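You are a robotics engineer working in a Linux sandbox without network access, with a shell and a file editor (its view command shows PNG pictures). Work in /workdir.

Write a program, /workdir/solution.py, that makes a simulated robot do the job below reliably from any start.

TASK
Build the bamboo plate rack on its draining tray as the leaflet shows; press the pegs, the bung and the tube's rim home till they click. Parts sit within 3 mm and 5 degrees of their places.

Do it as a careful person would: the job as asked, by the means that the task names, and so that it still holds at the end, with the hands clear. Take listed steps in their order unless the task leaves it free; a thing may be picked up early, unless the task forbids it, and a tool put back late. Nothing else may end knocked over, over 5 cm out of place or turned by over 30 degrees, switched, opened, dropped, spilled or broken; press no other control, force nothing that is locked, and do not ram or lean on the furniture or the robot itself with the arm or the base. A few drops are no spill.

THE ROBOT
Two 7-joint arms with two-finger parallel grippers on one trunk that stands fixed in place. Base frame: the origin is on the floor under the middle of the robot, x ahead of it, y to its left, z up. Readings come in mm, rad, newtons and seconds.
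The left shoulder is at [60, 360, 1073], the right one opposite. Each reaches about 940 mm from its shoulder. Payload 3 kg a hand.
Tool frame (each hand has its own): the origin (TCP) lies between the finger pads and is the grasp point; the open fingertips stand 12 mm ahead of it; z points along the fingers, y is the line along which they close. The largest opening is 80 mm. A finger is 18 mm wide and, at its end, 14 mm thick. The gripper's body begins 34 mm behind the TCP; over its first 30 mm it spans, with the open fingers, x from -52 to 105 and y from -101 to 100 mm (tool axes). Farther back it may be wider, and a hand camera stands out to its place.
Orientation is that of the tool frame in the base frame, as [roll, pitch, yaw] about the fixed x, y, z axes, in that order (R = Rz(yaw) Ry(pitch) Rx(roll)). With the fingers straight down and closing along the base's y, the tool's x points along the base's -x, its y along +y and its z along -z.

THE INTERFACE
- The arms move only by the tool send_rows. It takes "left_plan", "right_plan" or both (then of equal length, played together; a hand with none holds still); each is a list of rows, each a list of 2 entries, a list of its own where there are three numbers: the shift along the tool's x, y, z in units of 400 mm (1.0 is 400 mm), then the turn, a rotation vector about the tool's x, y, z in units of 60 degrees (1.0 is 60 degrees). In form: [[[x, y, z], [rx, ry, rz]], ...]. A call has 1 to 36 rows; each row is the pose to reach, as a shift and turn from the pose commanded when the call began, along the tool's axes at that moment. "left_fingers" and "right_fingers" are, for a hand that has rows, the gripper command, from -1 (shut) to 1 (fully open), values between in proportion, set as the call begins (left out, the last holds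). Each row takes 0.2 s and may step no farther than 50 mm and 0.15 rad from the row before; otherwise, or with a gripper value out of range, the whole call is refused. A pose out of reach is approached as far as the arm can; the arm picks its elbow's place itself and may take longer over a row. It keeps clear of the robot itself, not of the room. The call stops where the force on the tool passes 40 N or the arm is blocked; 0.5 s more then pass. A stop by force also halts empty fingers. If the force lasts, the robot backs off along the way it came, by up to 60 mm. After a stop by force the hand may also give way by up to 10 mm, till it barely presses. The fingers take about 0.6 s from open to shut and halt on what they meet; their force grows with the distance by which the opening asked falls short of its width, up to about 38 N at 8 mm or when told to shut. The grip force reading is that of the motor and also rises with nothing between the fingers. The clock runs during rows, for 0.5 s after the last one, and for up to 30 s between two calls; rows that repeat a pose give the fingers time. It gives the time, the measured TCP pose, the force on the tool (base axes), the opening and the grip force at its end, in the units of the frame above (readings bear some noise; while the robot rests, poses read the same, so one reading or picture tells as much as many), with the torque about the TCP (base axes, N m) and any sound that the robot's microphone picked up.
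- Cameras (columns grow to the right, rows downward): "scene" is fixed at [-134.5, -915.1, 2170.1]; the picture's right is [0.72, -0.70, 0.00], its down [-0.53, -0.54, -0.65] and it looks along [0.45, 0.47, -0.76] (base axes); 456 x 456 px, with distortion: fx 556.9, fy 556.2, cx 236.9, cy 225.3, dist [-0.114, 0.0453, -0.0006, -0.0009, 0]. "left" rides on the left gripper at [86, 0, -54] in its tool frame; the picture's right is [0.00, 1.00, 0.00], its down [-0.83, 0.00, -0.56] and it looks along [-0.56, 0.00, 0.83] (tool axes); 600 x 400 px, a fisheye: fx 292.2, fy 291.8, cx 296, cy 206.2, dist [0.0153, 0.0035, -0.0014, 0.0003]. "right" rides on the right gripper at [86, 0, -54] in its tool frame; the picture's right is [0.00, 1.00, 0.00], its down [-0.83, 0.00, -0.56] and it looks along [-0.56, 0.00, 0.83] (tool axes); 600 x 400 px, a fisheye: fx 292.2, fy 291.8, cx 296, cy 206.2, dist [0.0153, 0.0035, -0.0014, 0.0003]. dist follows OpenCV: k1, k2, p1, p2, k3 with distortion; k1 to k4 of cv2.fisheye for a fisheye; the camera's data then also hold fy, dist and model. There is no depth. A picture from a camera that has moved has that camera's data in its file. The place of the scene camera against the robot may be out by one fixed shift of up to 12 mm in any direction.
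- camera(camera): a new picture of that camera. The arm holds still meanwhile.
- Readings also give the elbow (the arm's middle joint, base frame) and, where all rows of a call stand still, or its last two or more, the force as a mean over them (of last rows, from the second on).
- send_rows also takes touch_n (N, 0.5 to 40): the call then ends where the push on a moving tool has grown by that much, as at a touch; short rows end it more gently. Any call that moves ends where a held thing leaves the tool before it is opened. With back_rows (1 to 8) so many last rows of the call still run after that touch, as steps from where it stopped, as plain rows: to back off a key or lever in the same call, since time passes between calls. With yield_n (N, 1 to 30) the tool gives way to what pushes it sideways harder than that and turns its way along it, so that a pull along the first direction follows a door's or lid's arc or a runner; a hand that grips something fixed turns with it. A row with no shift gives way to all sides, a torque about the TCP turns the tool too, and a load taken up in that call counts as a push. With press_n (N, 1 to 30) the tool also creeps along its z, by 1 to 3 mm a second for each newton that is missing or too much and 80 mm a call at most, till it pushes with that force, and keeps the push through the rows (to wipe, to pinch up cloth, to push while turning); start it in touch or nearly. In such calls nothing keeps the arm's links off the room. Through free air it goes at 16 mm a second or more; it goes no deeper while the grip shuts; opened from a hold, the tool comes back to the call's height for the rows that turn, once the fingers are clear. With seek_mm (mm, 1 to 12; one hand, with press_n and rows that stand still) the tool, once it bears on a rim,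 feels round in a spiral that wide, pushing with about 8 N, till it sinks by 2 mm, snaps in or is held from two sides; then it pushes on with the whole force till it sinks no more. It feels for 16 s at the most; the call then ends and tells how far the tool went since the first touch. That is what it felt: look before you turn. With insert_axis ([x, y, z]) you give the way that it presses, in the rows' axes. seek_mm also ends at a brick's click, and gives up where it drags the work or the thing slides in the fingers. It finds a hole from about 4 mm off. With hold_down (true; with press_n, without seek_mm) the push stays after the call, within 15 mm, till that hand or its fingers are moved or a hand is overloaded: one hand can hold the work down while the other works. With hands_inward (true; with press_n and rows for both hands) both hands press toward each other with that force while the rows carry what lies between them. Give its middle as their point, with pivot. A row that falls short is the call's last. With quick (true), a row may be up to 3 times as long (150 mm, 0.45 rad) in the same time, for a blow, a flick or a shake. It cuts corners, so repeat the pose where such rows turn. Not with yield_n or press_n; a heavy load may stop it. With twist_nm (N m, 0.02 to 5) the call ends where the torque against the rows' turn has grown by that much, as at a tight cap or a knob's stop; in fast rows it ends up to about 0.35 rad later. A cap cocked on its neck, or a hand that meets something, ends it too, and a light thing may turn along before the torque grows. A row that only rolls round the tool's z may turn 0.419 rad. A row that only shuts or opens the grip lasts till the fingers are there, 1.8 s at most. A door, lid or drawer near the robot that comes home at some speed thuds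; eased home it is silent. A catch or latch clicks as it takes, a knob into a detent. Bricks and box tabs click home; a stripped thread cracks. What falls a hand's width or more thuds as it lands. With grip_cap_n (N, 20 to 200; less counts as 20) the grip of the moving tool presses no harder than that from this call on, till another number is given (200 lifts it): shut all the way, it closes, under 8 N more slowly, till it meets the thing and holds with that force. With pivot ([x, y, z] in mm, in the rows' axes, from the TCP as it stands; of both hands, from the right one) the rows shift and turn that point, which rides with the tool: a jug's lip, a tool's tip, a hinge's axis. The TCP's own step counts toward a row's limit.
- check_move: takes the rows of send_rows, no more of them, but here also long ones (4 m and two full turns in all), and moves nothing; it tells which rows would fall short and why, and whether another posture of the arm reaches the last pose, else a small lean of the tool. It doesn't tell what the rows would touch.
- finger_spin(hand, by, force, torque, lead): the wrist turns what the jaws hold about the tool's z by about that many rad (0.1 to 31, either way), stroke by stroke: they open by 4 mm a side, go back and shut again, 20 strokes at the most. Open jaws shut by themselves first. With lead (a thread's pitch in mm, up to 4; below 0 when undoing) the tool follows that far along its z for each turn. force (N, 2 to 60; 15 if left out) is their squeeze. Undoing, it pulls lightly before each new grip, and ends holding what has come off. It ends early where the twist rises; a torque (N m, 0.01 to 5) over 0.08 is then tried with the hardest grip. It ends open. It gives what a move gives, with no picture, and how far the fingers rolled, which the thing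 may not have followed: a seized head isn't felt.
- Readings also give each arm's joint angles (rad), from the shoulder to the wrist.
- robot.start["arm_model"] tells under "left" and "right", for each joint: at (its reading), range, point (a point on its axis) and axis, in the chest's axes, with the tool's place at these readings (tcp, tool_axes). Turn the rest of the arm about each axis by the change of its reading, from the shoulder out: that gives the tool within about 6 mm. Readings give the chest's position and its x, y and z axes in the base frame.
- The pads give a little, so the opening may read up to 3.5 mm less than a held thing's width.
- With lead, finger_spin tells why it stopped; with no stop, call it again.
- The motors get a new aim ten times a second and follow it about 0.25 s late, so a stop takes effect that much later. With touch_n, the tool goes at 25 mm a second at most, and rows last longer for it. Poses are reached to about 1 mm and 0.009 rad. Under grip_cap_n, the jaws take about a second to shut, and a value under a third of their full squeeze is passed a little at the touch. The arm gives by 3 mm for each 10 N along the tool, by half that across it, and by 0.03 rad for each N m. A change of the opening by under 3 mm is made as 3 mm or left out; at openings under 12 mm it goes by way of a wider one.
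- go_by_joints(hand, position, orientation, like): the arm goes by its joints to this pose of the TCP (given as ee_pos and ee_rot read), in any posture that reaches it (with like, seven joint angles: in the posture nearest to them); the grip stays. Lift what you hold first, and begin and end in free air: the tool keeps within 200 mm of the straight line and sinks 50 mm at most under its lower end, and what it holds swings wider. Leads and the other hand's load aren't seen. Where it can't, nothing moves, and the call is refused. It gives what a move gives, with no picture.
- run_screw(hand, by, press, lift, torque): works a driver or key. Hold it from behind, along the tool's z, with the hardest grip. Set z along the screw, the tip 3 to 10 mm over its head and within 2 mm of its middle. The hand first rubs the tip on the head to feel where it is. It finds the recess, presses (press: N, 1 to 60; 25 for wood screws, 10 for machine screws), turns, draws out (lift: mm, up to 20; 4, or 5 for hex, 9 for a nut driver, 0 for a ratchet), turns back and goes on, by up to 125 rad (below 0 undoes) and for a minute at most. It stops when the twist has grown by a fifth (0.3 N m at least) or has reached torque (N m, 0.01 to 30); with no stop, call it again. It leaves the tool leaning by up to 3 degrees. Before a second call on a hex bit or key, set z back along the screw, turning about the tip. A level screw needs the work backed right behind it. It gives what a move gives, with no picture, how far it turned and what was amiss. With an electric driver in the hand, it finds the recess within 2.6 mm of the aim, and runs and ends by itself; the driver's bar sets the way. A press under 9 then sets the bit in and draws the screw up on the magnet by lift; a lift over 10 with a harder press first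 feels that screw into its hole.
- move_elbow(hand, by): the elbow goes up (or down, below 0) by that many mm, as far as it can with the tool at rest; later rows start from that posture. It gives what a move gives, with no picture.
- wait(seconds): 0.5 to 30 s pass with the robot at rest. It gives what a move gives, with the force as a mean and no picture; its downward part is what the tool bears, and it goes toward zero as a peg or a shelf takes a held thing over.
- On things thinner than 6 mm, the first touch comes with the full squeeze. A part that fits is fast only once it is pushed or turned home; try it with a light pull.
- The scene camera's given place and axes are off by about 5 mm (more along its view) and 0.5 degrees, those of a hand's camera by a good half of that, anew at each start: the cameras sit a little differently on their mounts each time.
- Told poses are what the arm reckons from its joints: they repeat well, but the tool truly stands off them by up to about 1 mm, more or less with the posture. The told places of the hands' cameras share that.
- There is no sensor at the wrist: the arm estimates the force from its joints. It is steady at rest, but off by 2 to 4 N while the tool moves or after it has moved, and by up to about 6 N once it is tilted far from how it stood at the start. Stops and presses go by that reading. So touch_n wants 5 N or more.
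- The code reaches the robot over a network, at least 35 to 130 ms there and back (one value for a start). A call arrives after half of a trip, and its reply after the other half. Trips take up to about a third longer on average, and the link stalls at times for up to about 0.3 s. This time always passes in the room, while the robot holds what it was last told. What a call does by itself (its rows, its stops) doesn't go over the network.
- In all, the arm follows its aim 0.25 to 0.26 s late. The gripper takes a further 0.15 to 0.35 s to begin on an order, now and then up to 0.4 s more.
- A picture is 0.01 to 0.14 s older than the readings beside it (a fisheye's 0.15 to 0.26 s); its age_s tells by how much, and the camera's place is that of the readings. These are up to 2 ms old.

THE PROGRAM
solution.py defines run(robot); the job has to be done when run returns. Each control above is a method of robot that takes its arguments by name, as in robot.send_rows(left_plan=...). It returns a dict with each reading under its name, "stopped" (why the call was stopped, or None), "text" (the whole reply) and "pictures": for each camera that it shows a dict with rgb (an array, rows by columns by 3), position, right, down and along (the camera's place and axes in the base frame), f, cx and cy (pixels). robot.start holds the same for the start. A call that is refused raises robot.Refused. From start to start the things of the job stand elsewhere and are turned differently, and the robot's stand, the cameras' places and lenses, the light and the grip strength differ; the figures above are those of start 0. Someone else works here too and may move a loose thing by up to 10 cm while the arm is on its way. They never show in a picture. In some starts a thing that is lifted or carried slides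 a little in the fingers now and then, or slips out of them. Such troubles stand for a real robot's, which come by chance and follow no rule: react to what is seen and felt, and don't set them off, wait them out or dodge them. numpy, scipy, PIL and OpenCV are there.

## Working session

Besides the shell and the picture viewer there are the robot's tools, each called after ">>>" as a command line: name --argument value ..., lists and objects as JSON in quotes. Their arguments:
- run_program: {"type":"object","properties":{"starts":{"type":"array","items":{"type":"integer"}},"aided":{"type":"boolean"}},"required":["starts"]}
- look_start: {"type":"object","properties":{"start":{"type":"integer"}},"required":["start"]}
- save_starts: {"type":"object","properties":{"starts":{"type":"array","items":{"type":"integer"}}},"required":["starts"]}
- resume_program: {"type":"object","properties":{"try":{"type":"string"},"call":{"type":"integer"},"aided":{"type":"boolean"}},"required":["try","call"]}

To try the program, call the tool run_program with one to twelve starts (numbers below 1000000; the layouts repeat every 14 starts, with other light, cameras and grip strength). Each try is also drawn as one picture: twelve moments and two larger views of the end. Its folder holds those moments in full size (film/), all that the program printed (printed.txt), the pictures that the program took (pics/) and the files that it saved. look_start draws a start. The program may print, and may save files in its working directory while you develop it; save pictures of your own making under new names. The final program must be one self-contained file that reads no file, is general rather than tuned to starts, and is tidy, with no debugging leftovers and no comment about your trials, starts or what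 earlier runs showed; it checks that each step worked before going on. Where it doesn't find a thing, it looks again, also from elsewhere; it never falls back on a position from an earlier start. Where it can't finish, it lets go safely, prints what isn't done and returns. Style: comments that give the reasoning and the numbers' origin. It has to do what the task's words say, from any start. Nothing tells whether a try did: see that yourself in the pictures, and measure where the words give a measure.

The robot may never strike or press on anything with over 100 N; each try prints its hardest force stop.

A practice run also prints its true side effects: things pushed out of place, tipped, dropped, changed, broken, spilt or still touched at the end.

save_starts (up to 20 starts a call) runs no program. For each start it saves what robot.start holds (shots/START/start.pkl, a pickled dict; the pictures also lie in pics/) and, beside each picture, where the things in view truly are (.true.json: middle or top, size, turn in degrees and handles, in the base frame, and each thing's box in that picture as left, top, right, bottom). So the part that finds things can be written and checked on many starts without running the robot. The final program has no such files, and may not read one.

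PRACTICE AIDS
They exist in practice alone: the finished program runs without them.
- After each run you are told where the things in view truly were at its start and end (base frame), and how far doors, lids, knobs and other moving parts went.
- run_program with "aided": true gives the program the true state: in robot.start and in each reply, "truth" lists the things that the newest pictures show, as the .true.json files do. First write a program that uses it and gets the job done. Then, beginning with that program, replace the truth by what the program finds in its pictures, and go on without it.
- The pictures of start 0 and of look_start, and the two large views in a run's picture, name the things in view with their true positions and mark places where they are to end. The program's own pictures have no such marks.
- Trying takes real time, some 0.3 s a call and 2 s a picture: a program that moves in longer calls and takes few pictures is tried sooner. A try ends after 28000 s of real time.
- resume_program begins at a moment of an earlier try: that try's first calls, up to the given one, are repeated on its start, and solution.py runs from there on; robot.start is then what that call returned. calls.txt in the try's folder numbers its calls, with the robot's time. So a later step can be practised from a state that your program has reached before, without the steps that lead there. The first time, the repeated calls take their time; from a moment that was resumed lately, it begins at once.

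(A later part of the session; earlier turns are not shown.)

```bash
cd /workdir && cat src/a_shapes.py | sed -n 1,363p
```

```text
import contextlib
import copy
import functools
import itertools
from collections import Counter, namedtuple

import cv2
import numpy as np
from scipy import ndimage
from scipy.spatial.transform import Rotation

# ----------------------------------------------------------------------------
# Poses: 4 x 4 matrices, in mm; angles in degrees unless a name says otherwise.
# ----------------------------------------------------------------------------

UP = np.array([0.0, 0.0, 1.0])


def pose_of(position=(0, 0, 0), yaw=0.0, pitch=0.0, roll=0.0):
    pose = np.eye(4)
    pose[:3, :3] = Rotation.from_euler("ZYX", [yaw, pitch, roll], degrees=True).as_matrix()
    pose[:3, 3] = position
    return pose


def inverse(pose):
    result = np.eye(4)
    result[:3, :3] = pose[:3, :3].T
    result[:3, 3] = -pose[:3, :3].T @ pose[:3, 3]
    return result


def apply(pose, points):
    return np.asarray(points, float) @ pose[:3, :3].T + pose[:3, 3]


def shifted(pose, by):
    result = pose.copy()
    result[..., :3, 3] += by
    return result


def raised(pose, by):
    return shifted(pose, by * UP)


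def from_twist(twist):
    """Pose from a shift (mm) and a rotation vector (rad)."""
    pose = np.eye(4)
    pose[:3, :3] = Rotation.from_rotvec(twist[3:]).as_matrix()
    pose[:3, 3] = twist[:3]
    return pose


def to_twist(pose):
    return np.r_[pose[:3, 3], Rotation.from_matrix(pose[:3, :3]).as_rotvec()]


def turned(pose, turn, about):
    """The pose after a turn (a pose at the origin) about a point."""
    return pose_of(about) @ turn @ pose_of(-np.asarray(about)) @ pose


def yaw_of(pose):
    return np.degrees(np.arctan2(pose[1, 0], pose[0, 0]))


def lean_of(pose):
    """Angle between a pose's z and the vertical."""
    return np.degrees(np.arccos(np.clip(pose[2, 2], -1, 1)))


def apply_all(poses, points):
    """The points at each of many poses."""
    return points @ np.swapaxes(poses[..., :3, :3], -1, -2) + poses[..., None, :3, 3]


def wrapped(angle, period=360.0):
    return (angle + period / 2) % period - period / 2


def unit(vectors):
    return vectors / np.maximum(np.linalg.norm(vectors, axis=-1, keepdims=True), 1e-12)


# ----------------------------------------------------------------------------
# Shapes. Each is a few boxes and upright cylinders, with its origin in the middle
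# of its underside. The sizes were measured in rectified hand-camera pictures.
# ----------------------------------------------------------------------------

# How surfaces look beside the table's green: log brightness, log R/G and log G/B.
# Taking them relative to the table removes exposure and colour cast.
TABLE, WHITE_TOP, WHITE, WOOD_TOP, WOOD, BROWN_TOP, BROWN, ORANGE, STEEL_TOP, STEEL, HOLE, UNKNOWN = range(12)
LOOKS = np.array([
    [0.0, 0.0, 0.0], [1.15, 0.19, -0.19], [0.8, 0.19, -0.19], [0.35, 0.45, 0.32], [-0.1, 0.47, 0.40],
    [0.15, 0.50, 0.15], [-0.35, 0.50, 0.20], [0.25, 0.85, 0.60], [0.6, 0.15, -0.22], [-0.4, 0.08, -0.1],
    [-1.0, 0.35, 0.10], [0.0, 0.0, 0.0]])
MATERIAL = np.array([TABLE, WHITE, WHITE, WOOD, WOOD, BROWN, BROWN, ORANGE, STEEL, STEEL, HOLE, UNKNOWN])

# half holds a box's half sizes, or a cylinder's radius, bore radius and half height.
Solid = namedtuple("Solid", "is_round centre half top side")


def box(xs, ys, zs, top=UNKNOWN, side=UNKNOWN):
    low, high = np.sort(np.array([xs, ys, zs], float), axis=1).T
    return Solid(False, (low + high) / 2, (high - low) / 2, top, side)


def cylinder(radius, zs, top, side, at=(0, 0), bore=0.0):
    centre = np.array([at[0], at[1], (zs[0] + zs[1]) / 2])
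    return Solid(True, centre, np.array([radius, bore, (zs[1] - zs[0]) / 2]), top, side)


def both(half):
    return -half, half


def spaced(length, step):
    """Evenly spaced offsets from the middle of a length, clear of its ends."""
    count = max(1, int(length / step))
    return (np.arange(count) + 0.5) * length / count - length / 2


class Shape:
    """Solids, with points along their edges to look for in pictures."""

    def __init__(self, solids, step=3.0):
        self.solids, self.step = solids, step
        points, tangents = [], []
        for solid in solids:
            if solid.is_round:
                radius, bore, height = solid.half
                for r, z in itertools.product((radius, bore) if bore else (radius,), both(height)):
                    angles = spaced(2 * np.pi, min(step / r, 0.4))
                    ring = np.c_[np.cos(angles), np.sin(angles), 0 * angles]
                    points.append(solid.centre + r * ring + z * UP)
                    tangents.append(np.cross(UP, ring))
                continue
            for axis, a, b in itertools.product(range(3), (-1, 1), (-1, 1)):
                along = np.eye(3)[axis]
                corner = np.insert([a, b], axis, 0) * solid.half
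                offsets = spaced(2 * solid.half[axis], step)
                points.append(solid.centre + corner + offsets[:, None] * along)
                tangents.append(np.tile(along, (len(offsets), 1)))
        self.points, self.tangents = np.vstack(points), np.vstack(tangents)
        self.low, self.high = self.points.min(axis=0), self.points.max(axis=0)
        self.middle = (self.low + self.high) / 2
        self.radius = np.linalg.norm(self.points - self.middle, axis=1).max()

    def edges_from(self, eye):
        """The fixed edges plus the outlines of the cylinders as seen from eye."""
        points, tangents = [self.points], [self.tangents]
        for solid in self.solids:
            toward, radius = (eye - solid.centre)[:2], solid.half[0]
            distance = np.linalg.norm(toward)
            if solid.is_round and solid.half[2] > 2 and distance > 1.2 * radius:
                heights = spaced(2 * solid.half[2], self.step)
                for sign in (-1, 1):
                    angle = np.arctan2(toward[1], toward[0]) + sign * np.arccos(radius / distance)
                    foot = solid.centre + radius * np.array([np.cos(angle), np.sin(angle), 0])
                    points.append(foot + heights[:, None] * UP)
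                    tangents.append(np.tile(UP, (len(heights), 1)))
        return np.vstack(points), np.vstack(tangents)


TABLE_Z = 740.0

# The tray's x runs toward the end with the socket; the socket lies on its +y side.
TRAY_HALF = (165.0, 95.0)
TRAY_FLOOR, TRAY_WALL = 3.5, 12.0
FOOT_XS, BRACKET_TOP = (-134.0, 58.0), 9.0
RAIL_X, RAIL_YS = -38.0, (38.0, -38.0)
SOCKET_AT, SOCKET_TOP = (122.0, 34.0), 22.5
BOSS_AT, BOSS_TOP = (122.0, -52.0), 11.0
FOOT_NOTCH_FLOOR, FOOT_HEIGHT = 16.0, 24.0
RAIL_NOTCH, RAIL_HEIGHT = 6.0, 22.0
HOLE_XS = (-72.0, -36.0, 0.0, 36.0, 72.0)
TENON, PEG_HEIGHT = 11.5, 79.5
BUNG_STEM, BUNG_HEIGHT = 8.0, 20.0
SIEVE_HEIGHT, TUBE_HEIGHT = 9.0, 105.0
RIM_SKIRT, RIM_HEIGHT = 9.0, 12.0
HOLDER_HEIGHT, PEG_IN_HOLDER = 15.0, 4.0  # the second is the height of a peg's lower end
HOLDER_HOLES = [(x, y) for x in (-88.0, -44.0, 0.0, 44.0, 88.0) for y in (-22.0, 22.0)]


def hole_at(at, radius, z):
    return cylinder(radius, (z, z + 0.02), HOLE, HOLE, at)


def tray_shape():
    (x, y), corner, wall = TRAY_HALF, 12.0, 3.0
    high = (0, TRAY_WALL)
    solids = [box(both(x - 4), both(y - 4), (0, TRAY_FLOOR), WHITE, WHITE),
              cylinder(31, (0, SOCKET_TOP), WHITE_TOP, WHITE, SOCKET_AT, bore=27.6),
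              cylinder(10.7, (0, BOSS_TOP), WHITE_TOP, WHITE, BOSS_AT), hole_at(BOSS_AT, 6.15, BOSS_TOP)]
    for sign in (-1, 1):
        solids.append(box(both(x - corner), (sign * y, sign * (y - wall)), high, WHITE_TOP, WHITE))
        solids.append(box((sign * x, sign * (x - wall)), both(y - corner), high, WHITE_TOP, WHITE))
        for other in (-1, 1):
            solids.append(cylinder(corner, high, UNKNOWN, UNKNOWN, (sign * (x - corner), other * (y - corner))))
        for at in FOOT_XS:
            for xs, ys in (((-13.6, -10.8), (55, 78)), ((10.8, 13.6), (55, 78)), (both(13.6), (75.7, 78.7))):
                solids.append(box(at + np.array(xs), sign * np.array(ys), (0, BRACKET_TOP), WHITE_TOP, WHITE))
    return Shape(solids, step=4.0)


def leaflet_shape():
    """A 450 mm wide card that leans back by 42 degrees, as steps that enclose it; its x points back."""
    return Shape([box((0.9 * z - 3, 200), both(228), (z, z + 20)) for z in range(0, 220, 20)], step=20.0)


SHAPES = {
    "tray": tray_shape(),
    "leaflet": leaflet_shape(),
    "foot": Shape([box(both(75), both(10), (0, FOOT_NOTCH_FLOOR), WOOD_TOP, WOOD)]
                  + [box(xs, both(10), (FOOT_NOTCH_FLOOR, FOOT_HEIGHT), WOOD_TOP, WOOD)
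                     for xs in ((-75, -49.8), both(26.2), (49.8, 75))], step=2.5),
    "rail": Shape([box(both(113), both(11), (RAIL_NOTCH, RAIL_HEIGHT), WOOD_TOP, WOOD)]
                  + [box(xs, both(11), (0, RAIL_NOTCH), WOOD_TOP, WOOD)
                     for xs in ((-113, -107), both(85), (107, 113))]
                  + [hole_at((x, 0), 4.86, RAIL_HEIGHT) for x in HOLE_XS]),
    "peg": Shape([cylinder(4.5, (0, TENON), WOOD, WOOD), cylinder(6.5, (TENON, PEG_HEIGHT - 3), WOOD, WOOD),
                  cylinder(5.0, (PEG_HEIGHT - 3, PEG_HEIGHT - 1), WOOD_TOP, WOOD_TOP)], step=2.0),
    "bung": Shape([cylinder(5.6, (0, BUNG_STEM), ORANGE, ORANGE),
                   cylinder(10.5, (BUNG_STEM, BUNG_HEIGHT), ORANGE, ORANGE)], step=1.5),
    "sieve": Shape([cylinder(27, (0, SIEVE_HEIGHT), STEEL_TOP, STEEL)], step=2.0),
    "tube": Shape([cylinder(27, (0, TUBE_HEIGHT), WOOD_TOP, WOOD, bore=23.5)], step=2.5),
    "rim": Shape([cylinder(29.8, (RIM_SKIRT, RIM_HEIGHT), WHITE_TOP, WHITE, bore=23),
                  cylinder(29.8, (0, RIM_SKIRT), WHITE, WHITE, bore=27.4),
                  box(both(23), both(1.6), (RIM_SKIRT, RIM_HEIGHT), WHITE_TOP, WHITE)], step=2.0),
    "holder": Shape([box(both(106), both(38), (0, HOLDER_HEIGHT), BROWN_TOP, BROWN)]
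                    + [hole_at(at, 5.0, HOLDER_HEIGHT) for at in HOLDER_HOLES]),
}


BARS = ("foot", "rail")
# The parts look the same from both ends, or from all sides, so it is only this axis and its roll that matter.
AXES = {kind: np.eye(3)[0 if kind in BARS else 2] for kind in SHAPES}


class Thing:
    """A shape at a pose. One that is held, or sits in another thing, rides along with that parent."""

    def __init__(self, kind, pose, shape=None, parent=None):
        self.kind, self.shape, self.parent = kind, shape or SHAPES[kind], parent
        self.pose = pose

    @property
    def base(self):
        return np.eye(4) if self.parent is None else self.parent.pose

    @property
    def pose(self):
        return self.base @ self.local

    @pose.setter
    def pose(self, pose):
        self.local = inverse(self.base) @ pose

    @property
    def middle(self):
        return apply(self.pose, self.shape.middle)

    @property
    def points(self):
        return apply(self.pose, self.shape.points)

    def attach(self, parent):
        pose, self.parent = self.pose, parent
        self.pose = pose

    def lineage(self):
        """The thing and the things that it rides on."""
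        return [self] + (self.parent.lineage() if isinstance(self.parent, Thing) else [])


def rested(kind, pose, on=TABLE_Z):
    """The pose, raised or lowered till the part's lowest point is at this height."""
    return raised(pose, on - apply(pose, SHAPES[kind].points)[:, 2].min())


def solids_of(things):
    """All solids of these things as arrays, with the index of the thing they belong to."""
    rows = [(index, thing.pose, solid) for index, thing in enumerate(things) for solid in thing.shape.solids]
    return dict(owner=np.array([index for index, _, _ in rows]),
                axes=np.array([pose[:3, :3] for _, pose, _ in rows]),
                centre=np.array([apply(pose, solid.centre) for _, pose, solid in rows]),
                **{name: np.array([getattr(solid, name) for _, _, solid in rows])
                   for name in ("is_round", "half", "top", "side")})


def slab(start, step, half):
    """Where rays enter and leave the space between -half and half."""
    step = np.where(np.abs(step) < 1e-9, 1e-9, step)
    first, second = (-half - start) / step, (half - start) / step
    return np.minimum(first, second), np.maximum(first, second)


def pipe(start, step, radius):
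    """Where rays enter and leave an endless upright cylinder."""
    a = step[..., 0] ** 2 + step[..., 1] ** 2 + 1e-12
    b = (start[..., 0] * step[..., 0] + start[..., 1] * step[..., 1]) / a
    square = b * b - (start[..., 0] ** 2 + start[..., 1] ** 2 - radius ** 2) / a
    root = np.sqrt(np.maximum(square, 0))
    return np.where(square > 0, -b - root, np.inf), np.where(square > 0, root - b, -np.inf)


def cast(eye, rays, solids):
    """Distance and look of what each ray meets first; the table where it meets no solid."""
    distance, look = np.full(len(rays), np.inf), np.full(len(rays), TABLE)
    for index, (axes, centre, half) in enumerate(zip(solids["axes"], solids["centre"], solids["half"])):
        offset, size = centre - eye, np.linalg.norm(half)
        near = np.flatnonzero(rays @ offset > np.sqrt(max(offset @ offset - size * size, 0)) - 1e-6
                              if offset @ offset > size * size else np.ones(len(rays), bool))
        if not len(near):
            continue
        start, step = -offset @ axes, rays[near] @ axes
        faces, leave = slab(start, step, half)
        if solids["is_round"][index]:
            wall, out = pipe(start, step, half[0])
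            enter, leave = np.maximum(faces[:, 2], wall), np.minimum(leave[:, 2], out)
            if half[1] > 0:
                bore_in, bore_out = pipe(start, step, half[1])
                enter = np.where((bore_in < enter) & (enter < bore_out), bore_out, enter)
        else:
            enter, leave = faces.max(axis=1), leave.min(axis=1)
        hit = (enter < leave) & (enter > 0) & (enter < distance[near])
        on_top = enter == faces[:, np.abs(axes[2]).argmax()]
        distance[near[hit]] = enter[hit]
        look[near[hit]] = np.where(on_top[hit], solids["top"][index], solids["side"][index])
    return distance, look


def distance_to(thing, points):
    """Signed distance of points from a thing's surface."""
    local = apply(inverse(thing.pose), points)
    nearest = np.full(local.shape[:-1], np.inf)
    for solid in thing.shape.solids:
        offset = np.abs(local - solid.centre)
        if solid.is_round:
            radius = np.hypot(offset[..., 0], offset[..., 1])
            across = radius - solid.half[0]
            if solid.half[1] > 0:
                across = np.maximum(across, solid.half[1] - radius)
            beyond = np.stack([across, offset[..., 2] - solid.half[2]], axis=-1)
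        else:
            beyond = offset - solid.half
        distance = np.linalg.norm(np.maximum(beyond, 0), axis=-1) + np.minimum(beyond.max(axis=-1), 0)
        nearest = np.minimum(nearest, distance)
    return nearest


def clearance(points, radii, things, enough=30.0):
    """The least room between balls (..., n, 3) and things, counted up to enough."""
    room = np.full(points.shape[:-1], enough)
    radii = np.broadcast_to(radii, room.shape)
    for thing in things:
        local = apply(inverse(thing.pose), points)
        beyond = np.maximum(thing.shape.low - local, local - thing.shape.high).max(axis=-1)
        near = beyond - radii < room.min(axis=-1, keepdims=True)
        if near.any():
            room[near] = np.minimum(room[near], distance_to(thing, points[near]) - radii[near])
    return room.min(axis=-1)
```

```bash
cd /workdir && cat tmp/log.py tmp/drop.py tmp/resume.py lg st v.py; cat tmp/ed.py; ls; ls runs 2>/dev/null | tail
```

```text
# ---- development logging (not part of the final program) ----
import pickle, traceback
np.set_printoptions(precision=2, suppress=True, linewidth=200, legacy='1.25')
_log = open("log.txt", "w"); _shots = []; _job = []
def _fmt(w):
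    if isinstance(w, (tuple, list)): return "(" + " ".join(_fmt(x) for x in w) + ")"
    if isinstance(w, (float, np.floating)): return "%.2f" % w
    if isinstance(w, Thing): return w.kind
    if isinstance(w, Picture): return "pic%d" % w.number
    return str(w)
def _state():
    job = _job[0]
    return [(t.kind, t.pose, job.scene.index(t.parent) if t.parent in job.scene else (t.parent.side if isinstance(t.parent, Arm) else None)) for t in job.scene]
def note(*words):
    print(" ".join(_fmt(w) for w in words), file=_log, flush=True)
    for w in words:
        if isinstance(w, Picture):
            _shots.append(dict(what=words[0], kind=_fmt(words[1]), number=w.number, tool=w.tool, gap=w.gap_, mount=w.mount.local.copy(), sway=w.sway.local.copy(), scene=_state(),
                               mounts={a.side: a.mount.local.copy() for a in _job[0].arms}, table=_job[0].table, working=getattr(_job[0].working, 'side', None),
                               columns={_job[0].scene.index(t): c for t, c in _job[0].columns.items() if t in _job[0].scene}))
_call, _count = Link.call, [0]
def _logged(self, name, **a):
    try: r = _call(self, name, **a)
    except Exception as e:
        print("   REFUSED", name, e, file=_log, flush=True); raise
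    _count[0] += 1
    if name != "camera":
        side = a.get("hand") or ("left" if "left_plan" in a else "right")
        extra = {k: v for k, v in a.items() if "plan" not in k and k not in ("insert_axis", "position", "orientation", "like")}
        keys = ("mean force", "allow a turn", "time", "_ee_", "_ft_", "_finger_gap", "_grasp_force", "_joint", "_elbow", "chest")
        text = " | ".join(l for l in r["text"].splitlines() if not any(k in l.split(":")[0] for k in keys))
        text = text.replace("the force on the tool changed by as much as was asked; the commanded pose now lies on the row's line, as far along as the tool got", "TOUCH")
        text = text.replace("it sank and bears again, or is held from two sides; the commanded pose is now the measured one", "SANK").replace("tool went since the first touch", "went")
        extra = {k.replace(side + "_", ""): (round(v, 2) if isinstance(v, float) else v) for k, v in extra.items()}
        print("   #%d t%.1f %s %s n%d %s p%s F%s q3=%.2f gap%.1f %s" % (_count[0], r["time"], name[:4], side[0], len(a.get(side + "_plan", [])), extra or "",
              np.round(r[side + "_ee_pos"], 1), np.round(r[side + "_ft_force"], 1), r[side + "_joint angles"][2], r[side + "_finger_gap"], text), file=_log, flush=True)
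    return r
Link.call = _logged
_picture = Arm.picture
def _numbered(self):
    p = _picture(self); p.number = _count[0]; p.gap_ = self.gap; return p
Arm.picture = _numbered
_init = Job.__init__
def _keep(self, robot):
    _init(self, robot); _job.append(self)
Job.__init__ = _keep
_run = run
def run(robot):
    try: _run(robot)
    except Exception:
        traceback.print_exc(file=_log); print("CRASH", traceback.format_exc()[-300:])
    finally:
        _log.flush(); pickle.dump(_shots, open("shots.pkl", "wb"))

# development: let parts fall on their way, to try the recovery
import time as _time
_seed = int(_time.time() * 1000) % 100000; _rng = np.random.default_rng(_seed); note("seed", _seed)
CHANCE = dict(bung=0.7, foot=0.7, rail=0.7, peg=0.03, sieve=0.9, tube=0.8, rim=0.9)
_take, _go, _install, _armed, _dropped = Job.take, Job.go, Job.install, [False], set()
def _take2(self, part, plan):
    _take(self, part, plan); _armed[0] = part not in _dropped and _rng.random() < CHANCE[part.kind]; _dropped.add(part)
def _go2(self, arm, way, **options):
    if self.load and _armed[0]:
        _armed[0] = False; k = int(min(_rng.integers(2, 15), len(way) - 1))
        self.feel(arm, way[:k]); note("DROP", self.load.kind, k, len(way), self.load.middle)
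        arm.follow(way[k:k + 2], min(arm.gap + 10, 80), settle=1); arm.follow([arm.aim], 0, settle=4)
        self.feel(arm, [arm.aim])
    return _go(self, arm, way, **options)
_fill = Job.fill
def _fill2(self, rail):
    try: _fill(self, rail)
    except Trouble as e: note("TROUBLE", "GAVE UP", e); print("gave up:", e); self.empty_hand()
Job.take, Job.go, Job.fill = _take2, _go2, _fill2
_plan_step, _dragged = plan_step, set()
def plan_step(arms, part, seat, scene, table):
    if part in _dropped and part not in _dragged and part.parent is None and np.ptp(part.points[:, 2]) < 60:
        _dragged.add(part)
        if _rng.random() < 0.4: return NO_PLAN
    return _plan_step(arms, part, seat, scene, table)


def restore(robot, folder, number):
    """development only: the job's state as it was at a logged picture"""
    start = pickle.load(open("/workdir/shots/0/start.pkl", "rb"))
    robot.start.setdefault("arm_model", start["arm_model"])
    job = Job(robot)
    shots = [s for s in pickle.load(open(f"/workdir/runs/{folder}/shots.pkl", "rb")) if s["number"] <= number]
    arms = {arm.side: arm for arm in job.arms}
    last = shots[-1]
    job.scene = [Thing(k, pose) for k, pose, _ in last["scene"]]
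    for t, (k, pose, par) in zip(job.scene, last["scene"]):
        if par is not None: t.attach(arms[par] if isinstance(par, str) else job.scene[par])
    job.tray = job.scene[0]
    if "mounts" in last:
        for arm in job.arms: arm.mount.local = last["mounts"][arm.side]
        job.columns = {job.scene[i]: c for i, c in last["columns"].items()}; job.table = last["table"]; job.working = arms.get(last["working"])
    else:
        arm = min(job.arms, key=lambda a: np.linalg.norm(a.tool - last["tool"])); arm.mount.local = last["mount"]; job.working = arm
        job.table = np.float32([[520, -600], [1000, -600], [1000, 600], [520, 600]])[:, None]
    _count[0] = number
    return job
#!/bin/sh
# compact log of a run
grep -v '^   #.*gap[0-9.]* $' /workdir/runs/$1*/log.txt | sed 's/^[^:]*log.txt://; s/stopped in row/row/; s/ ([a-z]* hand)//; s/  */ /g; s/\[ /[/g' | cut -c1-${2:-210}
#!/usr/bin/env python3
"""one line per run: taps per part, troubles"""
import sys,glob,re
for a in sys.argv[1:]:
  for f in sorted(glob.glob(f'/workdir/runs/{a}*/log.txt')):
    out=[];cur=None
    for l in open(f):
        w=l.split()
        if not w: continue
        if w[0]=='plan': cur=[w[1][:2]+w[2][0].upper()+('' if l.strip().endswith('True') else '>rest')]; out.append(cur)
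        elif cur is None: 
            if w[0] in('TROUBLE','pull'): out.append([l.strip()[:60]])
        elif w[0]=='tap': cur.append('%.1f'%float(w[2]))
        elif w[0]=='pressed' and w[4]!='0': cur.append('!%s'%w[2])
        elif w[0]=='pressed' and w[1]=='sieve': cur.append('poke'+w[3])
        elif w[0]=='sought': cur.append('~'+w[2])
        elif w[0]=='DROP': cur.append('DROP')
        elif w[0]=='poked': cur.append('poke'+w[1])
        elif w[0]=='down': cur.append('down'+w[2])
        elif w[0]=='placed': cur.append('(%.1f %s)'%(float(w[2]),w[-2]))
        elif w[0]=='held' and abs(float(re.sub(r'[\[\](]',' ',l).split()[5]))>3.5: cur.append('SLID'+re.sub(r'[\[\](]',' ',l).split()[5])
        elif w[0]=='TROUBLE': cur.append('<'+' '.join(w[1:])+'>')
        elif w[0]=='found': cur.append('{'+re.sub(r'\s+',' ',('' if 'False' not in l else 'LOST ')+l[l.index('['):].strip())+'}')
        elif w[0]=='pull': cur.append('PULL')
        elif w[0]=="drag": cur.append("DRAG"+re.sub(r"\s+"," ",l[4:].strip()))
        elif w[0]=='Traceback': cur.append('CRASH')
    print(f.split('/')[-2],re.sub(r'( \| pe[LR] 1[12]\.\d [4-7]\.\d !15)+',lambda m:' | pe*%d'%m.group(0).count('pe'),' | '.join(' '.join(c) for c in out).replace(' slipped out of the fingers',' slip').replace('the ','')))
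from dev import *
a=sys.argv[1:]; ns=[int(x) for x in a[1:]]
view(a[0],ns,scale=1.5 if len(ns)<=4 else 1.0,cols=2 if len(ns)<=4 else 3)
def sub(path, old, new):
    s = open(path).read(); assert s.count(old) == 1, (path, old, s.count(old))
    open(path, 'w').write(s.replace(old, new))
def between(path, start, end, new):
    s = open(path).read(); assert s.count(start) == 1, (start, s.count(start)); i = s.index(start); j = s.index(end, i)
    open(path, 'w').write(s[:i] + new + s[j:])
A, B, C, T, D, P, J = ['/workdir/src/%s.py' % n for n in ('a_shapes', 'b_vision', 'c_search', 'c_trace', 'd_arm', 'e_plan', 'f_job')]
__pycache__
base.py
dev.py
geo.py
lg
mk.sh
old
pics
py
runs
shots
solution.py
src
st
start0
tmp
truth.py
v.py
029_start13
030_start14
030_start16
030_start17
030_start19
031_start1
032_start16
032_start22
032_start24
032_start26
```

```bash
cd /workdir && cat src/b_vision.py; sed -n 283,292p src/f_job.py
```

```text
# ----------------------------------------------------------------------------
# Pictures, and fitting shapes to the edges in them.
# ----------------------------------------------------------------------------


def finger_shape(gap):
    """What the hand hides from its own camera, in the tool frame, a little oversize."""
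    solids = [box(both(24), both(104), (-120, -32))]
    for sign in (-1, 1):
        inner = gap / 2
        solids.append(box(both(10.5), (sign * (inner - 0.5), sign * (inner + 15.5)), (-12, 13)))
        solids.append(box(both(11), (sign * (inner + 5), sign * (inner + 22)), (-22, -4)))
        solids.append(box(both(12), (sign * (inner + 3), sign * (inner + 29)), (-36, -16)))
    return Shape(solids, step=50.0)


class Mount:
    """A small error in where a hand camera is said to sit, in the camera's axes."""

    def __init__(self):
        self.base, self.local = np.eye(4), np.eye(4)


class Picture:
    """A hand-camera picture, with the tool pose and finger gap it was taken at."""

    def __init__(self, data, tool, gap, mount):
        self.rgb = np.asarray(data["rgb"], np.float32)
        self.focal = np.array([data["f"], data["fy"]])
        self.centre = np.array([data["cx"], data["cy"]])
        self.lens = np.asarray(data["dist"], float)
        self.told = np.eye(4)
        self.told[:3, :3] = Rotation.from_matrix(np.array([data["right"], data["down"], data["along"]]).T).as_matrix()
        self.told[:3, 3] = data["position"]
        self.tool, self.mount = tool, mount
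        self.sway = Mount()  # the arm's own error in this posture
        self.hand = Thing("hand", tool, finger_shape(gap))
        self.masks = None
        # The 4 keeps the logarithm quiet in the darkest pixels.
        red, green, blue = np.log(cv2.GaussianBlur(self.rgb, (0, 0), 0.7) + 4).transpose(2, 0, 1)
        self.looks = np.dstack([(red + green + blue) / 3, red - green, green - blue])

    @property
    def pose(self):
        return self.told @ self.mount.local @ self.sway.local

    @property
    def eye(self):
        return self.pose[:3, 3]

    def foreseen(self, tool):
        """The same camera with the tool at another pose, for working out what it would show."""
        other = copy.copy(self)
        other.told, other.hand = tool @ inverse(self.tool) @ self.told, Thing("hand", tool, self.hand.shape)
        return other

    def spread(self, angle):
        k, square = self.lens, angle * angle
        return 1 + square * (k[0] + square * (k[1] + square * (k[2] + square * k[3])))

    def project(self, points):
        local = apply(inverse(self.pose), points)
        across = np.maximum(np.hypot(local[..., 0], local[..., 1]), 1e-9)
        angle = np.minimum(np.arctan2(across, local[..., 2]), 1.6)
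        return local[..., :2] * (angle * self.spread(angle) / across)[..., None] * self.focal + self.centre

    def rays(self, pixels):
        flat = (pixels - self.centre) / self.focal
        bent = np.maximum(np.linalg.norm(flat, axis=-1), 1e-9)
        angle = bent
        for _ in range(5):
            angle = bent / self.spread(angle)
        local = np.concatenate([flat * (np.sin(angle) / bent)[..., None], np.cos(angle)[..., None]], axis=-1)
        return local @ self.pose[:3, :3].T

    def shows(self, pixels, margin=3):
        """Inside the frame and the lens's image circle, which ends 1.05 rad off the axis."""
        height, width = self.rgb.shape[:2]
        return ((pixels[..., 0] > margin) & (pixels[..., 0] < width - 1 - margin)
                & (pixels[..., 1] > margin) & (pixels[..., 1] < height - 1 - margin)
                & (np.linalg.norm((pixels - self.centre) / self.focal, axis=-1) < 1.03))


def sample(image, pixels):
    """Image values at an array of pixels (rows by columns by 2)."""
    pixels = np.asarray(pixels, np.float32)
    return cv2.remap(image, pixels[..., 0], pixels[..., 1], cv2.INTER_LINEAR, borderMode=cv2.BORDER_REPLICATE)


# Shading changes brightness much more than hue, so brightness counts least in telling surfaces apart.
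LOOK_WEIGHTS = np.array([0.3, 1.0, 0.6])


def in_line(eye, first, second):
    """Whether the balls round two things overlap as seen from eye."""
    offsets = [thing.middle - eye for thing in (first, second)]
    sizes = [thing.shape.radius / np.linalg.norm(offset) for thing, offset in zip((first, second), offsets)]
    between = np.arccos(np.clip(unit(offsets[0]) @ unit(offsets[1]), -1, 1))
    return max(sizes) >= 1 or between < np.arcsin(sizes).sum() + 0.02


def expected_edges(picture, thing, scene):
    """The thing's edge points that the picture should show, and the change of look across each."""
    eye = picture.eye
    points, tangents = thing.shape.edges_from(apply(inverse(thing.pose), eye))
    world = apply(thing.pose, points)
    pixels = picture.project(world)
    along = picture.project(world + 0.1 * tangents @ thing.pose[:3, :3].T) - pixels
    length = np.linalg.norm(along, axis=1) / 0.1 * thing.shape.step  # pixels that a point stands for
    keep = picture.shows(pixels) & (length > 0.4)
    points, tangents, world, pixels, length = (a[keep] for a in (points, tangents, world, pixels, length))
    normals = unit(along[keep])[:, ::-1] * [1, -1]
    # An edge is usable where the same two surfaces lie 0.5 and 2.5 px to either side of it.
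    offsets = np.array([0, -2.5, -0.5, 0.5, 2.5])
    rays = picture.rays(pixels[:, None] + offsets[:, None] * normals[:, None])
    others = [other for other in scene if other is not thing and in_line(eye, thing, other)]
    distance, look = cast(eye, rays.reshape(-1, 3), solids_of([thing, picture.hand] + others))
    distance, look = distance.reshape(-1, 5), look.reshape(-1, 5)
    depth = np.linalg.norm(world - eye, axis=1)
    material = MATERIAL[look]
    crease = material[:, 2] == material[:, 3]
    same = np.where(crease[:, None], look, material)
    keep = ((distance[:, 0] > depth - 0.3) & (same[:, 1] == same[:, 2]) & (same[:, 3] == same[:, 4])
            & (same[:, 2] != same[:, 3]) & (look != UNKNOWN).all(axis=1))
    edges = dict(points=points, tangents=tangents, pixels=pixels, normals=normals,
                 change=LOOKS[look[:, 3]] - LOOKS[look[:, 2]], weight=np.minimum(length, 4.0) / 4.0,
                 on_green=(look[:, 2:4] == TABLE).any(axis=1))
    # Edges between like colours may vanish in side light, so they count less.
    edges["plain"] = ~crease & (np.linalg.norm(edges["change"] * LOOK_WEIGHTS, axis=1) > 0.2)
    edges["weight"] *= np.where(edges["plain"], 1.0, 0.3)
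    return {name: values[keep] for name, values in edges.items()}


def find_edges(picture, edges, reach):
    """Search up to reach pixels across each expected edge; adds its offset and whether it was found."""
    pixels, normals = edges["pixels"], edges["normals"]
    if not len(pixels):
        return dict(edges, offset=np.zeros(0), found=np.zeros(0, bool))
    along = normals[:, ::-1] * [1, -1]

    def profile(image, offsets):
        line = pixels[:, None] + offsets[..., None] * normals[:, None]
        return sum(sample(image, line + shift * along[:, None]) for shift in (-1.3, 0, 1.3)) / 3

    # The best match to the expected change, as a share of it, nearer places slightly preferred.
    offsets = np.arange(-reach - 2, reach + 2.01, 0.5)
    looks = profile(picture.looks, offsets)
    steps = (looks[:, 8:] + looks[:, 7:-1] - looks[:, 1:-7] - looks[:, :-8]) / 2
    matched = steps * (edges["change"] * LOOK_WEIGHTS)[:, None]
    expected = (edges["change"] ** 2 * LOOK_WEIGHTS)[:, None]
    rise = matched.sum(axis=2) / expected.sum(axis=2)
    hue = matched[..., 1:].sum(axis=2) / (expected[..., 1:].sum(axis=2) + 1e-9)
    # Where hue alone tells, shadows don't count; and no shadow on white can pass for the table's green.
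    rise = np.where(edges["on_green"][:, None], np.minimum(2 * hue, (hue + rise) / 2), rise)
    rise = np.where(np.linalg.norm(edges["change"][:, None, 1:], axis=2) > 0.35, hue, rise)
    offsets = offsets[4:-4]
    peak = np.zeros(rise.shape, bool)
    peak[:, 1:-1] = (rise[:, 1:-1] >= rise[:, 2:]) & (rise[:, 1:-1] > rise[:, :-2])
    merit = np.where(peak & (rise > 0.28), np.minimum(rise, 1.0) * (1 - 0.5 * (offsets / reach) ** 2), 0)
    offset, found = offsets[merit.argmax(axis=1)], merit.max(axis=1) > 0
    # The lens blurs plain RGB values, so the edge lies where they are half way between its two sides.
    window, rough = np.linspace(-2.2, 2.2, 9), offset
    for _ in range(3):
        colours = profile(picture.rgb, offset[:, None] + window)
        step = colours[:, -1] - colours[:, 0]
        share = np.einsum("nsk,nk->ns", colours - colours[:, :1], step) / (np.sum(step * step, axis=1)[:, None] + 1e-6)
        share = np.clip(share, 0, 1)
        offset = offset + 4.4 * (0.5 - (share[:, 1:] + share[:, :-1]).mean(axis=1) / 2)
    found &= (np.abs(offset - rough) < 1.8) & picture.shows(pixels + offset[:, None] * normals)
    return dict(edges, offset=offset, found=found)


class Unknown:
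    """A pose to be fitted: how far (mm, degrees) it may stray along and about the axes of frame."""

    def __init__(self, owner, shifts, turns, frame):
        self.owner, self.start = owner, owner.local.copy()
        self.frame = inverse(owner.base) @ frame
        self.sigma = np.r_[np.broadcast_to(shifts, 3), np.radians(np.broadcast_to(turns, 3))]
        self.twist = np.zeros(6)

    def move(self, step):
        self.twist += step
        self.owner.local = self.frame @ from_twist(self.twist) @ inverse(self.frame) @ self.start

    def undo(self):
        self.move(-self.twist)

    def slopes(self, points, normals, base):
        """How the points' heights along their normals change with each of the six motions."""
        frame = base @ self.frame
        origin = apply(frame, self.twist[:3])
        return np.c_[normals @ frame[:3, :3], np.cross(points - origin, normals) @ frame[:3, :3]]


def lying_flat(thing, shift=20.0, turn=10.0, height=0.01, lean=0.01):
    """A thing that rests on something level: free to slide and to turn about the vertical."""
    return Unknown(thing, (shift, shift, height), (lean, lean, turn), pose_of(thing.middle))


def pinched(thing, tool, swing=1.0):
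    """A held thing: the fingers close up to 3 mm off their middle, and it turns most easily about the pads."""
    return Unknown(thing, 2.0, (0.7, swing, 0.7), tool)


def swaying(picture):
    """The camera truly stands off its told place by up to about 1 mm, with the arm's posture."""
    return Unknown(picture.sway, 0.5, 0.15, np.eye(4))


SHARED = 0.25  # neighbouring edge points share their errors, so four count as one


def edge_planes(picture, points, rays, tangents):
    """Normals of the planes through the eye and each edge, scaled so that a height over the plane comes out in pixels."""
    return unit(np.cross(rays, tangents)) * picture.focal[0] / np.linalg.norm(points - picture.eye, axis=1, keepdims=True)


def fit(pictures, unknowns, scene, reaches=(10, 5, 3, 2.5)):
    """Move the unknown poses till the things' edges lie on those in the pictures (robust Gauss-Newton).

    The things of the scene that ride on an unknown are fitted with it; the others only hide or back them.
    """
    column = {unknown.owner: (slice(6 * i, 6 * i + 6), unknown) for i, unknown in enumerate(unknowns)}
    scene = list(scene) + [owner for owner in column if isinstance(owner, Thing) and owner not in scene]
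    things = [thing for thing in scene if any(link in column for link in thing.lineage())]
    stiffness = np.concatenate([unknown.sigma ** -2.0 for unknown in unknowns])
    for reach in reaches:
        matches = []
        for picture, thing in itertools.product(pictures, things):
            edges = find_edges(picture, expected_edges(picture, thing, scene), reach)
            # In a wide search the faint edges would only find their neighbours.
            usable = edges["found"] & (edges["plain"] | (reach <= 4))
            edges = {name: values[usable] for name, values in edges.items()}
            seen = picture.rays(edges["pixels"] + edges["offset"][:, None] * edges["normals"])
            matches.append((picture, thing, edges, seen @ picture.pose[:3, :3]))
        for scale in reach * np.array([0.6, 0.4, 0.3, 0.25]):
            matrix = np.diag(stiffness)
            vector = -stiffness * np.concatenate([unknown.twist for unknown in unknowns])
            for picture, thing, edges, seen in matches:
                # Each point has to lie in the plane through the eye and the edge that was seen.
                camera, pose = picture.pose, thing.pose
                points = apply(pose, edges["points"])
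                normals = edge_planes(picture, points, seen @ camera[:3, :3].T, edges["tangents"] @ pose[:3, :3].T)
                misses = np.sum(normals * (points - camera[:3, 3]), axis=1)
                slopes = np.zeros((len(points), len(vector)))
                movers = [(link, 1, link.base) for link in thing.lineage()]
                movers += [(picture.mount, -1, picture.told), (picture.sway, -1, picture.told @ picture.mount.local)]
                for owner, sign, base in movers:
                    if owner in column:
                        columns, unknown = column[owner]
                        slopes[:, columns] = sign * unknown.slopes(points, normals, base)
                weights = SHARED * edges["weight"] / (1 + (misses / scale) ** 2) ** 2
                matrix += slopes.T @ (slopes * weights[:, None])
                vector -= slopes.T @ (weights * misses)
            step = np.linalg.solve(matrix, vector)
            for columns, unknown in column.values():
                unknown.move(step[columns])


def agreement(pictures, thing, scene, within=1.3, plain_only=True):
    """The share of a thing's plain edges found where its pose puts them, and how many there should be."""
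    hits = total = 0.0
    for picture in pictures:
        edges = find_edges(picture, expected_edges(picture, thing, scene), within + 1.5)
        weight = edges["weight"] * (edges["plain"] | (not plain_only))
        hits += np.sum(weight * (edges["found"] & (np.abs(edges["offset"]) < within)))
        total += np.sum(weight)
    return hits / max(total, 1e-6), total


def doubt(picture, unknown, scene, point):
    """How unsure (mm) a fit to this picture would leave the level place of a point that rides on an unknown."""
    owner, matrix = unknown.owner, np.diag(unknown.sigma ** -2.0)
    for thing in (thing for thing in scene if owner in thing.lineage()):
        edges = expected_edges(picture, thing, scene)
        points = apply(thing.pose, edges["points"])
        normals = edge_planes(picture, points, points - picture.eye, edges["tangents"] @ thing.pose[:3, :3].T)
        slopes = unknown.slopes(points, normals, owner.base)
        matrix += slopes.T @ (slopes * (SHARED * edges["weight"] * edges["plain"])[:, None])
    level = unknown.slopes(np.array([point, point]), np.eye(3)[:2], owner.base)
    return np.sqrt(np.trace(level @ np.linalg.solve(matrix, level.T)))


# A start for a fit: the thing's pose, what makes its unknowns, the reaches, and how much better it must turn out.
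Guess = namedtuple("Guess", "pose unknowns reaches handicap")


def best_fit(pictures, thing, scene, guesses, enough=np.inf, **judging):
    """Fit a thing from each guess and keep the pose with most edges found less missed; returns the share found."""
    fits = []
    for guess in guesses:
        thing.pose = guess.pose
        unknowns = guess.unknowns()
        fit(pictures, unknowns, scene, guess.reaches)
        fits.append((*agreement(pictures, thing, scene, **judging), guess.handicap, thing.pose))
        for unknown in unknowns:
            unknown.undo()
        if fits[-1][0] > enough:
            break
    most = max(total for _, total, _, _ in fits) + 1e-6
    share, total, _, thing.pose = max(fits, key=lambda entry: (entry[0] - 0.4) * entry[1] / most - entry[2])
    note("   fits", thing.kind, [entry[:2] for entry in fits])
    return share if total > 4 else 0.0
        if share < 0.3:
            part.pose = guesses[0].pose

    def sight(self, picture, seat):
        """Fit the held part and its seat in one picture, so that the camera's errors cancel."""
        part = self.load
        before = part.pose, seat.pose
        loose = (2.0, 2.0, 2.0) if part.kind in BARS else (2.0, 2.0, 0.3)
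        unknowns = [swaying(picture), Unknown(part, loose, 1.0, pose_of(part.pose[:3, 3]))]
        unknowns += [lying_flat(thing, 1.0, 0.5) for thing in seat.lineage()[1:]]
```

```bash
cd /workdir && ./st 032 | cut -c1-1400; cat dev.py | head -80
```

```text
032_start16 buR DROP <bung slip> {[ 636.45 -295.82 750. ] [-0. -0. 1.] pic48} DRAGbung (right [135. 27. 0.] [ 638.26 -297.64 774.78] [-23.49 8.55 0. ]) {[ 625.68 -290.15 753.5 ] [ 0. -0. -1.] pic61} | buR>rest down-0.48 {[ 660.07 -563.71 749.74] [-0.8 0.01 0.59] pic86} | buR>rest <arm fell short of its way> {[ 660.16 -563.72 749.74] [-0.8 0.01 0.59] pic99} | buR>rest <arm fell short of its way> {[ 660.06 -563.65 749.74] [-0.8 0.01 0.59] pic112} | buR>rest <arm fell short of its way> {[ 660.01 -563.78 749.74] [-0.8 0.01 0.59] pic125} | buR>rest <arm fell short of its way> {[ 660.01 -563.65 749.74] [-0.8 0.01 0.59] pic138} | buR>rest down0.14 {[ 859.07 -480.94 750. ] [0. 0. 1.] pic161} | buR 8.2 2.8 !24 | foL DROP <foot slip> {[712.1 80.12 764.26] [0. 0. 1.] pic200} | foL 5.2 -0.4 (1.0 0.96) | foL <foot slip> {[761.62 -99.89 757.91] [0. 0.34 0.94] pic235} | foR 0.3 (0.7 0.93) | raL 0.6 (1.3 0.95) | raL DROP <rail slip> {[731.04 173.57 751.01] [ 0. -0. 1.] pic287} DRAGrail (left [-0. -0. 0.] [731.04 173.57 774. ] [25. 0. 0.]) {[748.78 172.8 751.01] [ 0. -0. 1.] pic302} | raL 0.7 (0.6 0.82) | peR DROP <peg slip> {[ 733.94 -173.74 749.96] [ 1. -0.04 -0. ] pic336} | peR>rest down-0.73 {[ 699.63 -521.22 746.46] [ 1. -0.04 -0. ] pic358} | peR>rest <arm fell short of its way> {[ 699.37 -521.39 746.46] [ 1. -0.04 -0. ] pic371} | peR>rest <arm fell short of its way> {[ 699.35 -521.64 746.
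032_start22 buR DROP <bung slip> {[ 720.44 -268.94 750.02] [0. 0. 1.] pic48} | buR <arm fell short of its way> {[ 720.57 -269.08 750.02] [0. 0. 1.] pic61} | buR <arm fell short of its way> {[ 720.56 -269.21 750.02] [0. 0. 1.] pic74} | buR 2.6 !24 | foL DROP <foot slip> {[743.03 172.36 759.79] [ 0.06 -0.04 1. ] pic114} | foL 3.0 2.8 2.6 (3.2 0.89) | foL DROP <foot slip> {[792.04 108.72 759.3 ] [0.07 0.03 1. ] pic153} DRAGfoot (left [-180. 27. 0.] [867.45 111.32 791.22] [-4.34 24.62 0. ]) {[782.41 110.66 759.52] [ 0.06 -0.01 1. ] pic166} | foL -0.4 (0.8 0.97) | raL 4.0 (4.7 0.90) <rail does not sit right> {[799.29 72.7 764.52] [-0. -0. 1.] pic203} | raL DROP <rail slip> {[680.46 410.33 751.01] [-0. 0. 1.] pic223} DRAGrail (left [15. 0. 0.] [680.46 410.33 774. ] [25. 0. 0.]) {[703.72 411.09 751.01] [-0. 0. 1.] pic240} | raL SLID-3.69 9.2 8.6 14.7 9.5 7.7 9.7 <tray is not where it was> SLID-4.27 down0.25 {[760.51 33.99 751.25] [-0. -0. 1.] pic280} | raL 1.5 (1.5 0.79) | peL 9.4 19.3 7.8 <peg does not go in> down8.41 {LOST [860. 360. 779.25] [-0. 0. 1.] pic343} {LOST [860. 360. 779.25] [-0. 0. 1.] pic369} <peg is nowhere to be seen> {LOST [860. 360. 779.25] [-0. 0. 1.] pic378} {LOST [860. 360. 779.25] [-0. 0. 1.] pic404} <peg is nowhere to be seen> {LOST [860. 360. 779.25] [-0. 0. 1.] pic413} {LOST [860. 360. 779.25] [-0. 0. 1.] pic439} <peg is nowhere to be seen> {LOST [860. 360. 7
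032_start24 buR DROP <bung slip> {[ 622.28 -144.84 750. ] [ 0. -0. 1.] pic47} | buR 3.0 !24 | foL 0.7 (1.3 0.93) | foL DROP <foot slip> {[636.71 173.11 752. ] [-0. 0. 1.] pic97} DRAGfoot (left [30. -0. 0.] [636.71 173.11 776. ] [25. 0. 0.]) {[653.02 171.4 752. ] [0. 0. 1.] pic112} | foR 1.1 (0.8 0.87) | raL 2.5 (2.8 0.44) | raL DROP <rail slip> {[796.45 213.34 751. ] [-0. 1. 0.] pic162} | raL>rest down-0.73 {[742.78 358.16 751. ] [ 0. 1. -0.] pic183} | raL>rest down-0.09 {[737.63 318.2 853. ] [ 1. 0. -0.] pic204} | raL>rest down0.04 {[738.54 358.45 751.01] [ 0. -0. 1.] pic229} | raL 3.1 (9.1 0.88) <rail does not sit right> {[743.43 30.72 769.35] [0.04 0.03 1. ] pic252} | raR 6.7 6.6 6.3 0.1 (1.5 0.95) | pe*3 | peR DROP <peg slip> {[ 767.24 -233.45 782.75] [-0. -0. 1.] pic352} | peR <peg is not where it was> {[ 767.38 -233.34 782.75] [0. 0. 1.] pic363} | pe*7 | siR DROP <sieve slip> {[ 723.1 -303.29 755.06] [-0.46 0.04 0.89] pic505} | siR -1.0 poke-0.53 | tuR DROP <tube slip> {[ 837.43 -338.76 792.5 ] [0. 0. 1.] pic544} | tuR 8.7 8.9 8.8 9.0 8.9 8.7 9.2 9.3 9.2 9.7 9.2 9.3 9.6 9.6 9.7 9.6 9.1 9.2 9.0 9.4 9.4 9.2 9.6 9.6 9.4 9.5 8.7 10.1 9.6 9.2 9.4 9.5 <tube does not go in> down-0.75 {[ 859.65 -439.75 792.5 ] [-0. 0. 1.] pic645} | tuR 0.2 (1.1 0.90) | riR DROP <rim slip> {[ 647.48 -327.17 749.5 ] [-0. 0. 1.] pic680} | riR 4.8 !24
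032_start26 buL DROP <bung slip> {[ 578.98 -224.32 750. ] [-0. -0. 1.] pic52} PULL DRAGbung (right [15. 0. 0.] [ 578.99 -224.31 772. ] [25. 0. 0.]) {[ 591.24 -221.66 753.5 ] [-0. 0. -1.] pic81} | buL>rest <bung is not where it was> {[ 588.72 -222.27 749.05] [-0.73 0.1 0.67] pic99} | buR>rest down0.78 {[657.79 -79.21 750. ] [-0. 0. 1.] pic122} | buL 1.9 !24 | foL 0.2 (0.8 0.78) | foL DROP <foot slip> {[781.77 153.94 762.02] [ 0.09 -0.01 1. ] pic174} DRAGfoot (left [15. 0. 0.] [791.76 226.38 792.37] [-25. 0. 0.]) {[769.27 153.38 761.74] [ 0.09 -0.04 0.99] pic189} | foL 5.2 2.2 (2.5 0.82) | raL DROP <rail slip> {[761.82 272.81 751.01] [0. 0. 1.] pic224} | raL 0.2 (1.2 0.90) | raL DROP <rail slip> {[768.29 382.93 751.01] [-0. -0. 1.] pic259} DRAGrail (left [-150. -0. 0.] [768.29 382.93 774. ] [25. 0. 0.]) {[773.41 382.97 751.01] [-0. -0. 1.] pic272} | raL 0.6 (0.3 0.92) | peL 12.3 -0.2 | pe*7 | peR <peg slip> {[704.24 -45.82 779.25] [0. 0. 1.] pic451} | pe*2 | peR 33.3 11.8 5.0 !15 | siR>rest DROP <sieve slip> {[ 895.7 -380.47 744.5 ] [ 0. -0. -1.] pic536} DRAGsieve (right [165. 27. 0.] [ 898.18 -381.14 763.78] [-19.15 16.07 0. ]) {[ 876.98 -364.85 744.5 ] [ 0. -0. -1.] pic549} DRAGsieve (right [165. 20. 0.] [ 881.18 -365.98 763.35] [-23.49 8.55 0. ]) {[ 852.9 -355.67 744.5 ] [ 0. -0. -1.] pic562} DRAGsieve (right [135. 20. 0.] [ 855.98 -358.75 763.35] [12.5 21.65 0. ]) {[ 864.37 -
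import glob,os,json,sys
exec(''.join(open(f).read() for f in sorted(glob.glob('/workdir/src/*.py'))))
import geo
from geo import montage
np.set_printoptions(precision=2,suppress=True,linewidth=170)
MOUNTS={'left':Mount(),'right':Mount()}
CAM=np.eye(4); CAM[:3,:3]=Rotation.from_matrix(np.array([[0,1,0],[-.8272,0,-.5619],[-.5619,0,.8272]]).T).as_matrix(); CAM[:3,3]=[86,0,-54]
def pic(png,gap=80):
    d=geo.load(png); side='left' if 'left' in png else 'right'
    p=Picture(d,np.eye(4),gap,MOUNTS[side]); p.tool=p.told@inverse(CAM); p.hand.pose=p.tool; p.name=png; return p
def draw(p,things,others=(),scale=2,crop=None,reach=3,gain=1.0):
    im=cv2.resize(np.clip(p.rgb[:,:,::-1]*gain,0,255).astype(np.uint8),None,fx=scale,fy=scale,interpolation=cv2.INTER_CUBIC); allp=[]
    for t in things:
        e=find_edges(p,expected_edges(p,t,[o for o in list(things)+list(others) if o is not t]),reach)
        for q,n,o,f,pl in zip(e['pixels'],e['normals'],e['offset'],e['found'],e['plain']):
            c=(0,255,0) if f and abs(o)<0.7 else (0,255,255) if f and abs(o)<1.3 else (0,0,255) if pl else (255,0,255)
            x=(q+.5)*scale-.5; cv2.circle(im,(int(x[0]*16),int(x[1]*16)),int(16*max(1,scale/3)),c,-1,cv2.LINE_AA,4); allp.append(x)
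    if crop and allp:
        a=np.array(allp); lo=np.maximum(a.min(0)-crop,0).astype(int); hi=(a.max(0)+crop).astype(int); im=im[lo[1]:hi[1],lo[0]:hi[0]]
    return np.ascontiguousarray(im[::-1,::-1])
def show(t): return '%s %s yaw %.2f lean %.2f'%(t.kind,t.pose[:3,3],yaw_of(t.pose),lean_of(t.pose))
def fitdims(ps,make,x0,others=(),pose=None,prior=2.0,iters=4,reach=3):
    """least squares over free shape numbers; make(x) -> Thing with the same sample layout"""
    x=np.array(x0,float)
    for it in range(iters):
        t=make(x); rows=[];res=[];W=[]
        for p in ps:
            e=find_edges(p,expected_edges(p,t,list(others)),reach if it else reach+2); f=e['found']
            if not f.any(): continue
            eye=apply(inverse(t.pose),p.eye); P0,_=t.shape.edges_from(eye)
            from scipy.spatial import cKDTree
            J=[]
            for k in range(len(x)):
                y=x.copy(); y[k]+=1e-3; t2=make(y); P1,_=t2.shape.edges_from(apply(inverse(t2.pose),p.eye))
                idx=cKDTree(P1).query(e['points'][f])[1]
                d=(p.project(apply(t2.pose,P1[idx]))-e['pixels'][f])/1e-3
                J.append(np.sum(d*e['normals'][f],1))
            J=np.array(J).T; ok=np.abs(J).max(1)<30
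            rows.append(J[ok]); res.append(e['offset'][f][ok]); W.append(e['weight'][f][ok])
        J=np.vstack(rows); r=np.concatenate(res); w=np.concatenate(W); dx=np.zeros(len(x))
        for sc in (2,1,0.7,0.7):
            ww=w/(1+((r-J@dx)/sc)**2)**2
            A=J.T@(J*ww[:,None])+np.eye(len(x))/prior**2
            dx=np.linalg.solve(A,J.T@(ww*r)+(np.array(x0)-x)/prior**2)
        x+=dx
    return x,np.sqrt(np.diag(np.linalg.inv(A)))*0.5
import pickle
def shots(run):
    out=[]
    files=sorted(glob.glob(f'/workdir/runs/{run}*/shots.pkl')); folder=os.path.dirname(files[0])
    cams=[int(l.split()[0]) for l in open(folder+'/calls.txt') if l.strip().endswith('camera')]
    pngs=sorted([f for f in glob.glob(folder+'/pics/*.png') if '/000_' not in f],key=lambda f:int(os.path.basename(f).split('_')[0]))
    names=dict(zip(cams,pngs))
    for s in pickle.load(open(files[0],'rb')):
        f=names[s['number']]
        m=Mount(); m.local=s['mount']; p=Picture(geo.load(f),s['tool'],s['gap'],m); p.sway.local=s['sway']; p.name=f
        scene=[Thing(k,pose) for k,pose,_ in s['scene']]
        for t,(k,pose,par) in zip(scene,s['scene']):
            t.held=isinstance(par,str)
            if isinstance(par,int): t.attach(scene[par])
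        p.scene=scene; p.what=s['what']; p.kind=s['kind']; p.number=s['number']; out.append(p)
    return out
def view(run,numbers,scale=1.5,cols=2,gain=1.3):
    ps={p.number:p for p in shots(run)}; ims=[]
    for n in numbers:
        p=ps[n]; im=draw(p,[t for t in p.scene if t.kind!='leaflet'],scale=scale,gain=gain)
        cv2.putText(im,f'{n} {p.what} {p.kind}',(5,22),0,0.7,(0,0,255),2); ims.append(im)
    montage(ims,cols)
class FakeLink:
    def __init__(s):
        st=pickle.load(open('/workdir/shots/0/start.pkl','rb'))
        class R: start=st
        s.robot=R; s.reply=dict(st)
def fake_arms():
    l=FakeLink(); return [Arm(l,'left'),Arm(l,'right')]
def scene_of(run,index=-1):
    s=pickle.load(open(sorted(glob.glob(f'/workdir/runs/{run}*/shots.pkl'))[0],'rb'))[index]
    scene=[Thing(k,pose) for k,pose,_ in s['scene']]
    for t,(k,pose,par) in zip(scene,s['scene']):
        if isinstance(par,int): t.attach(scene[par])
```

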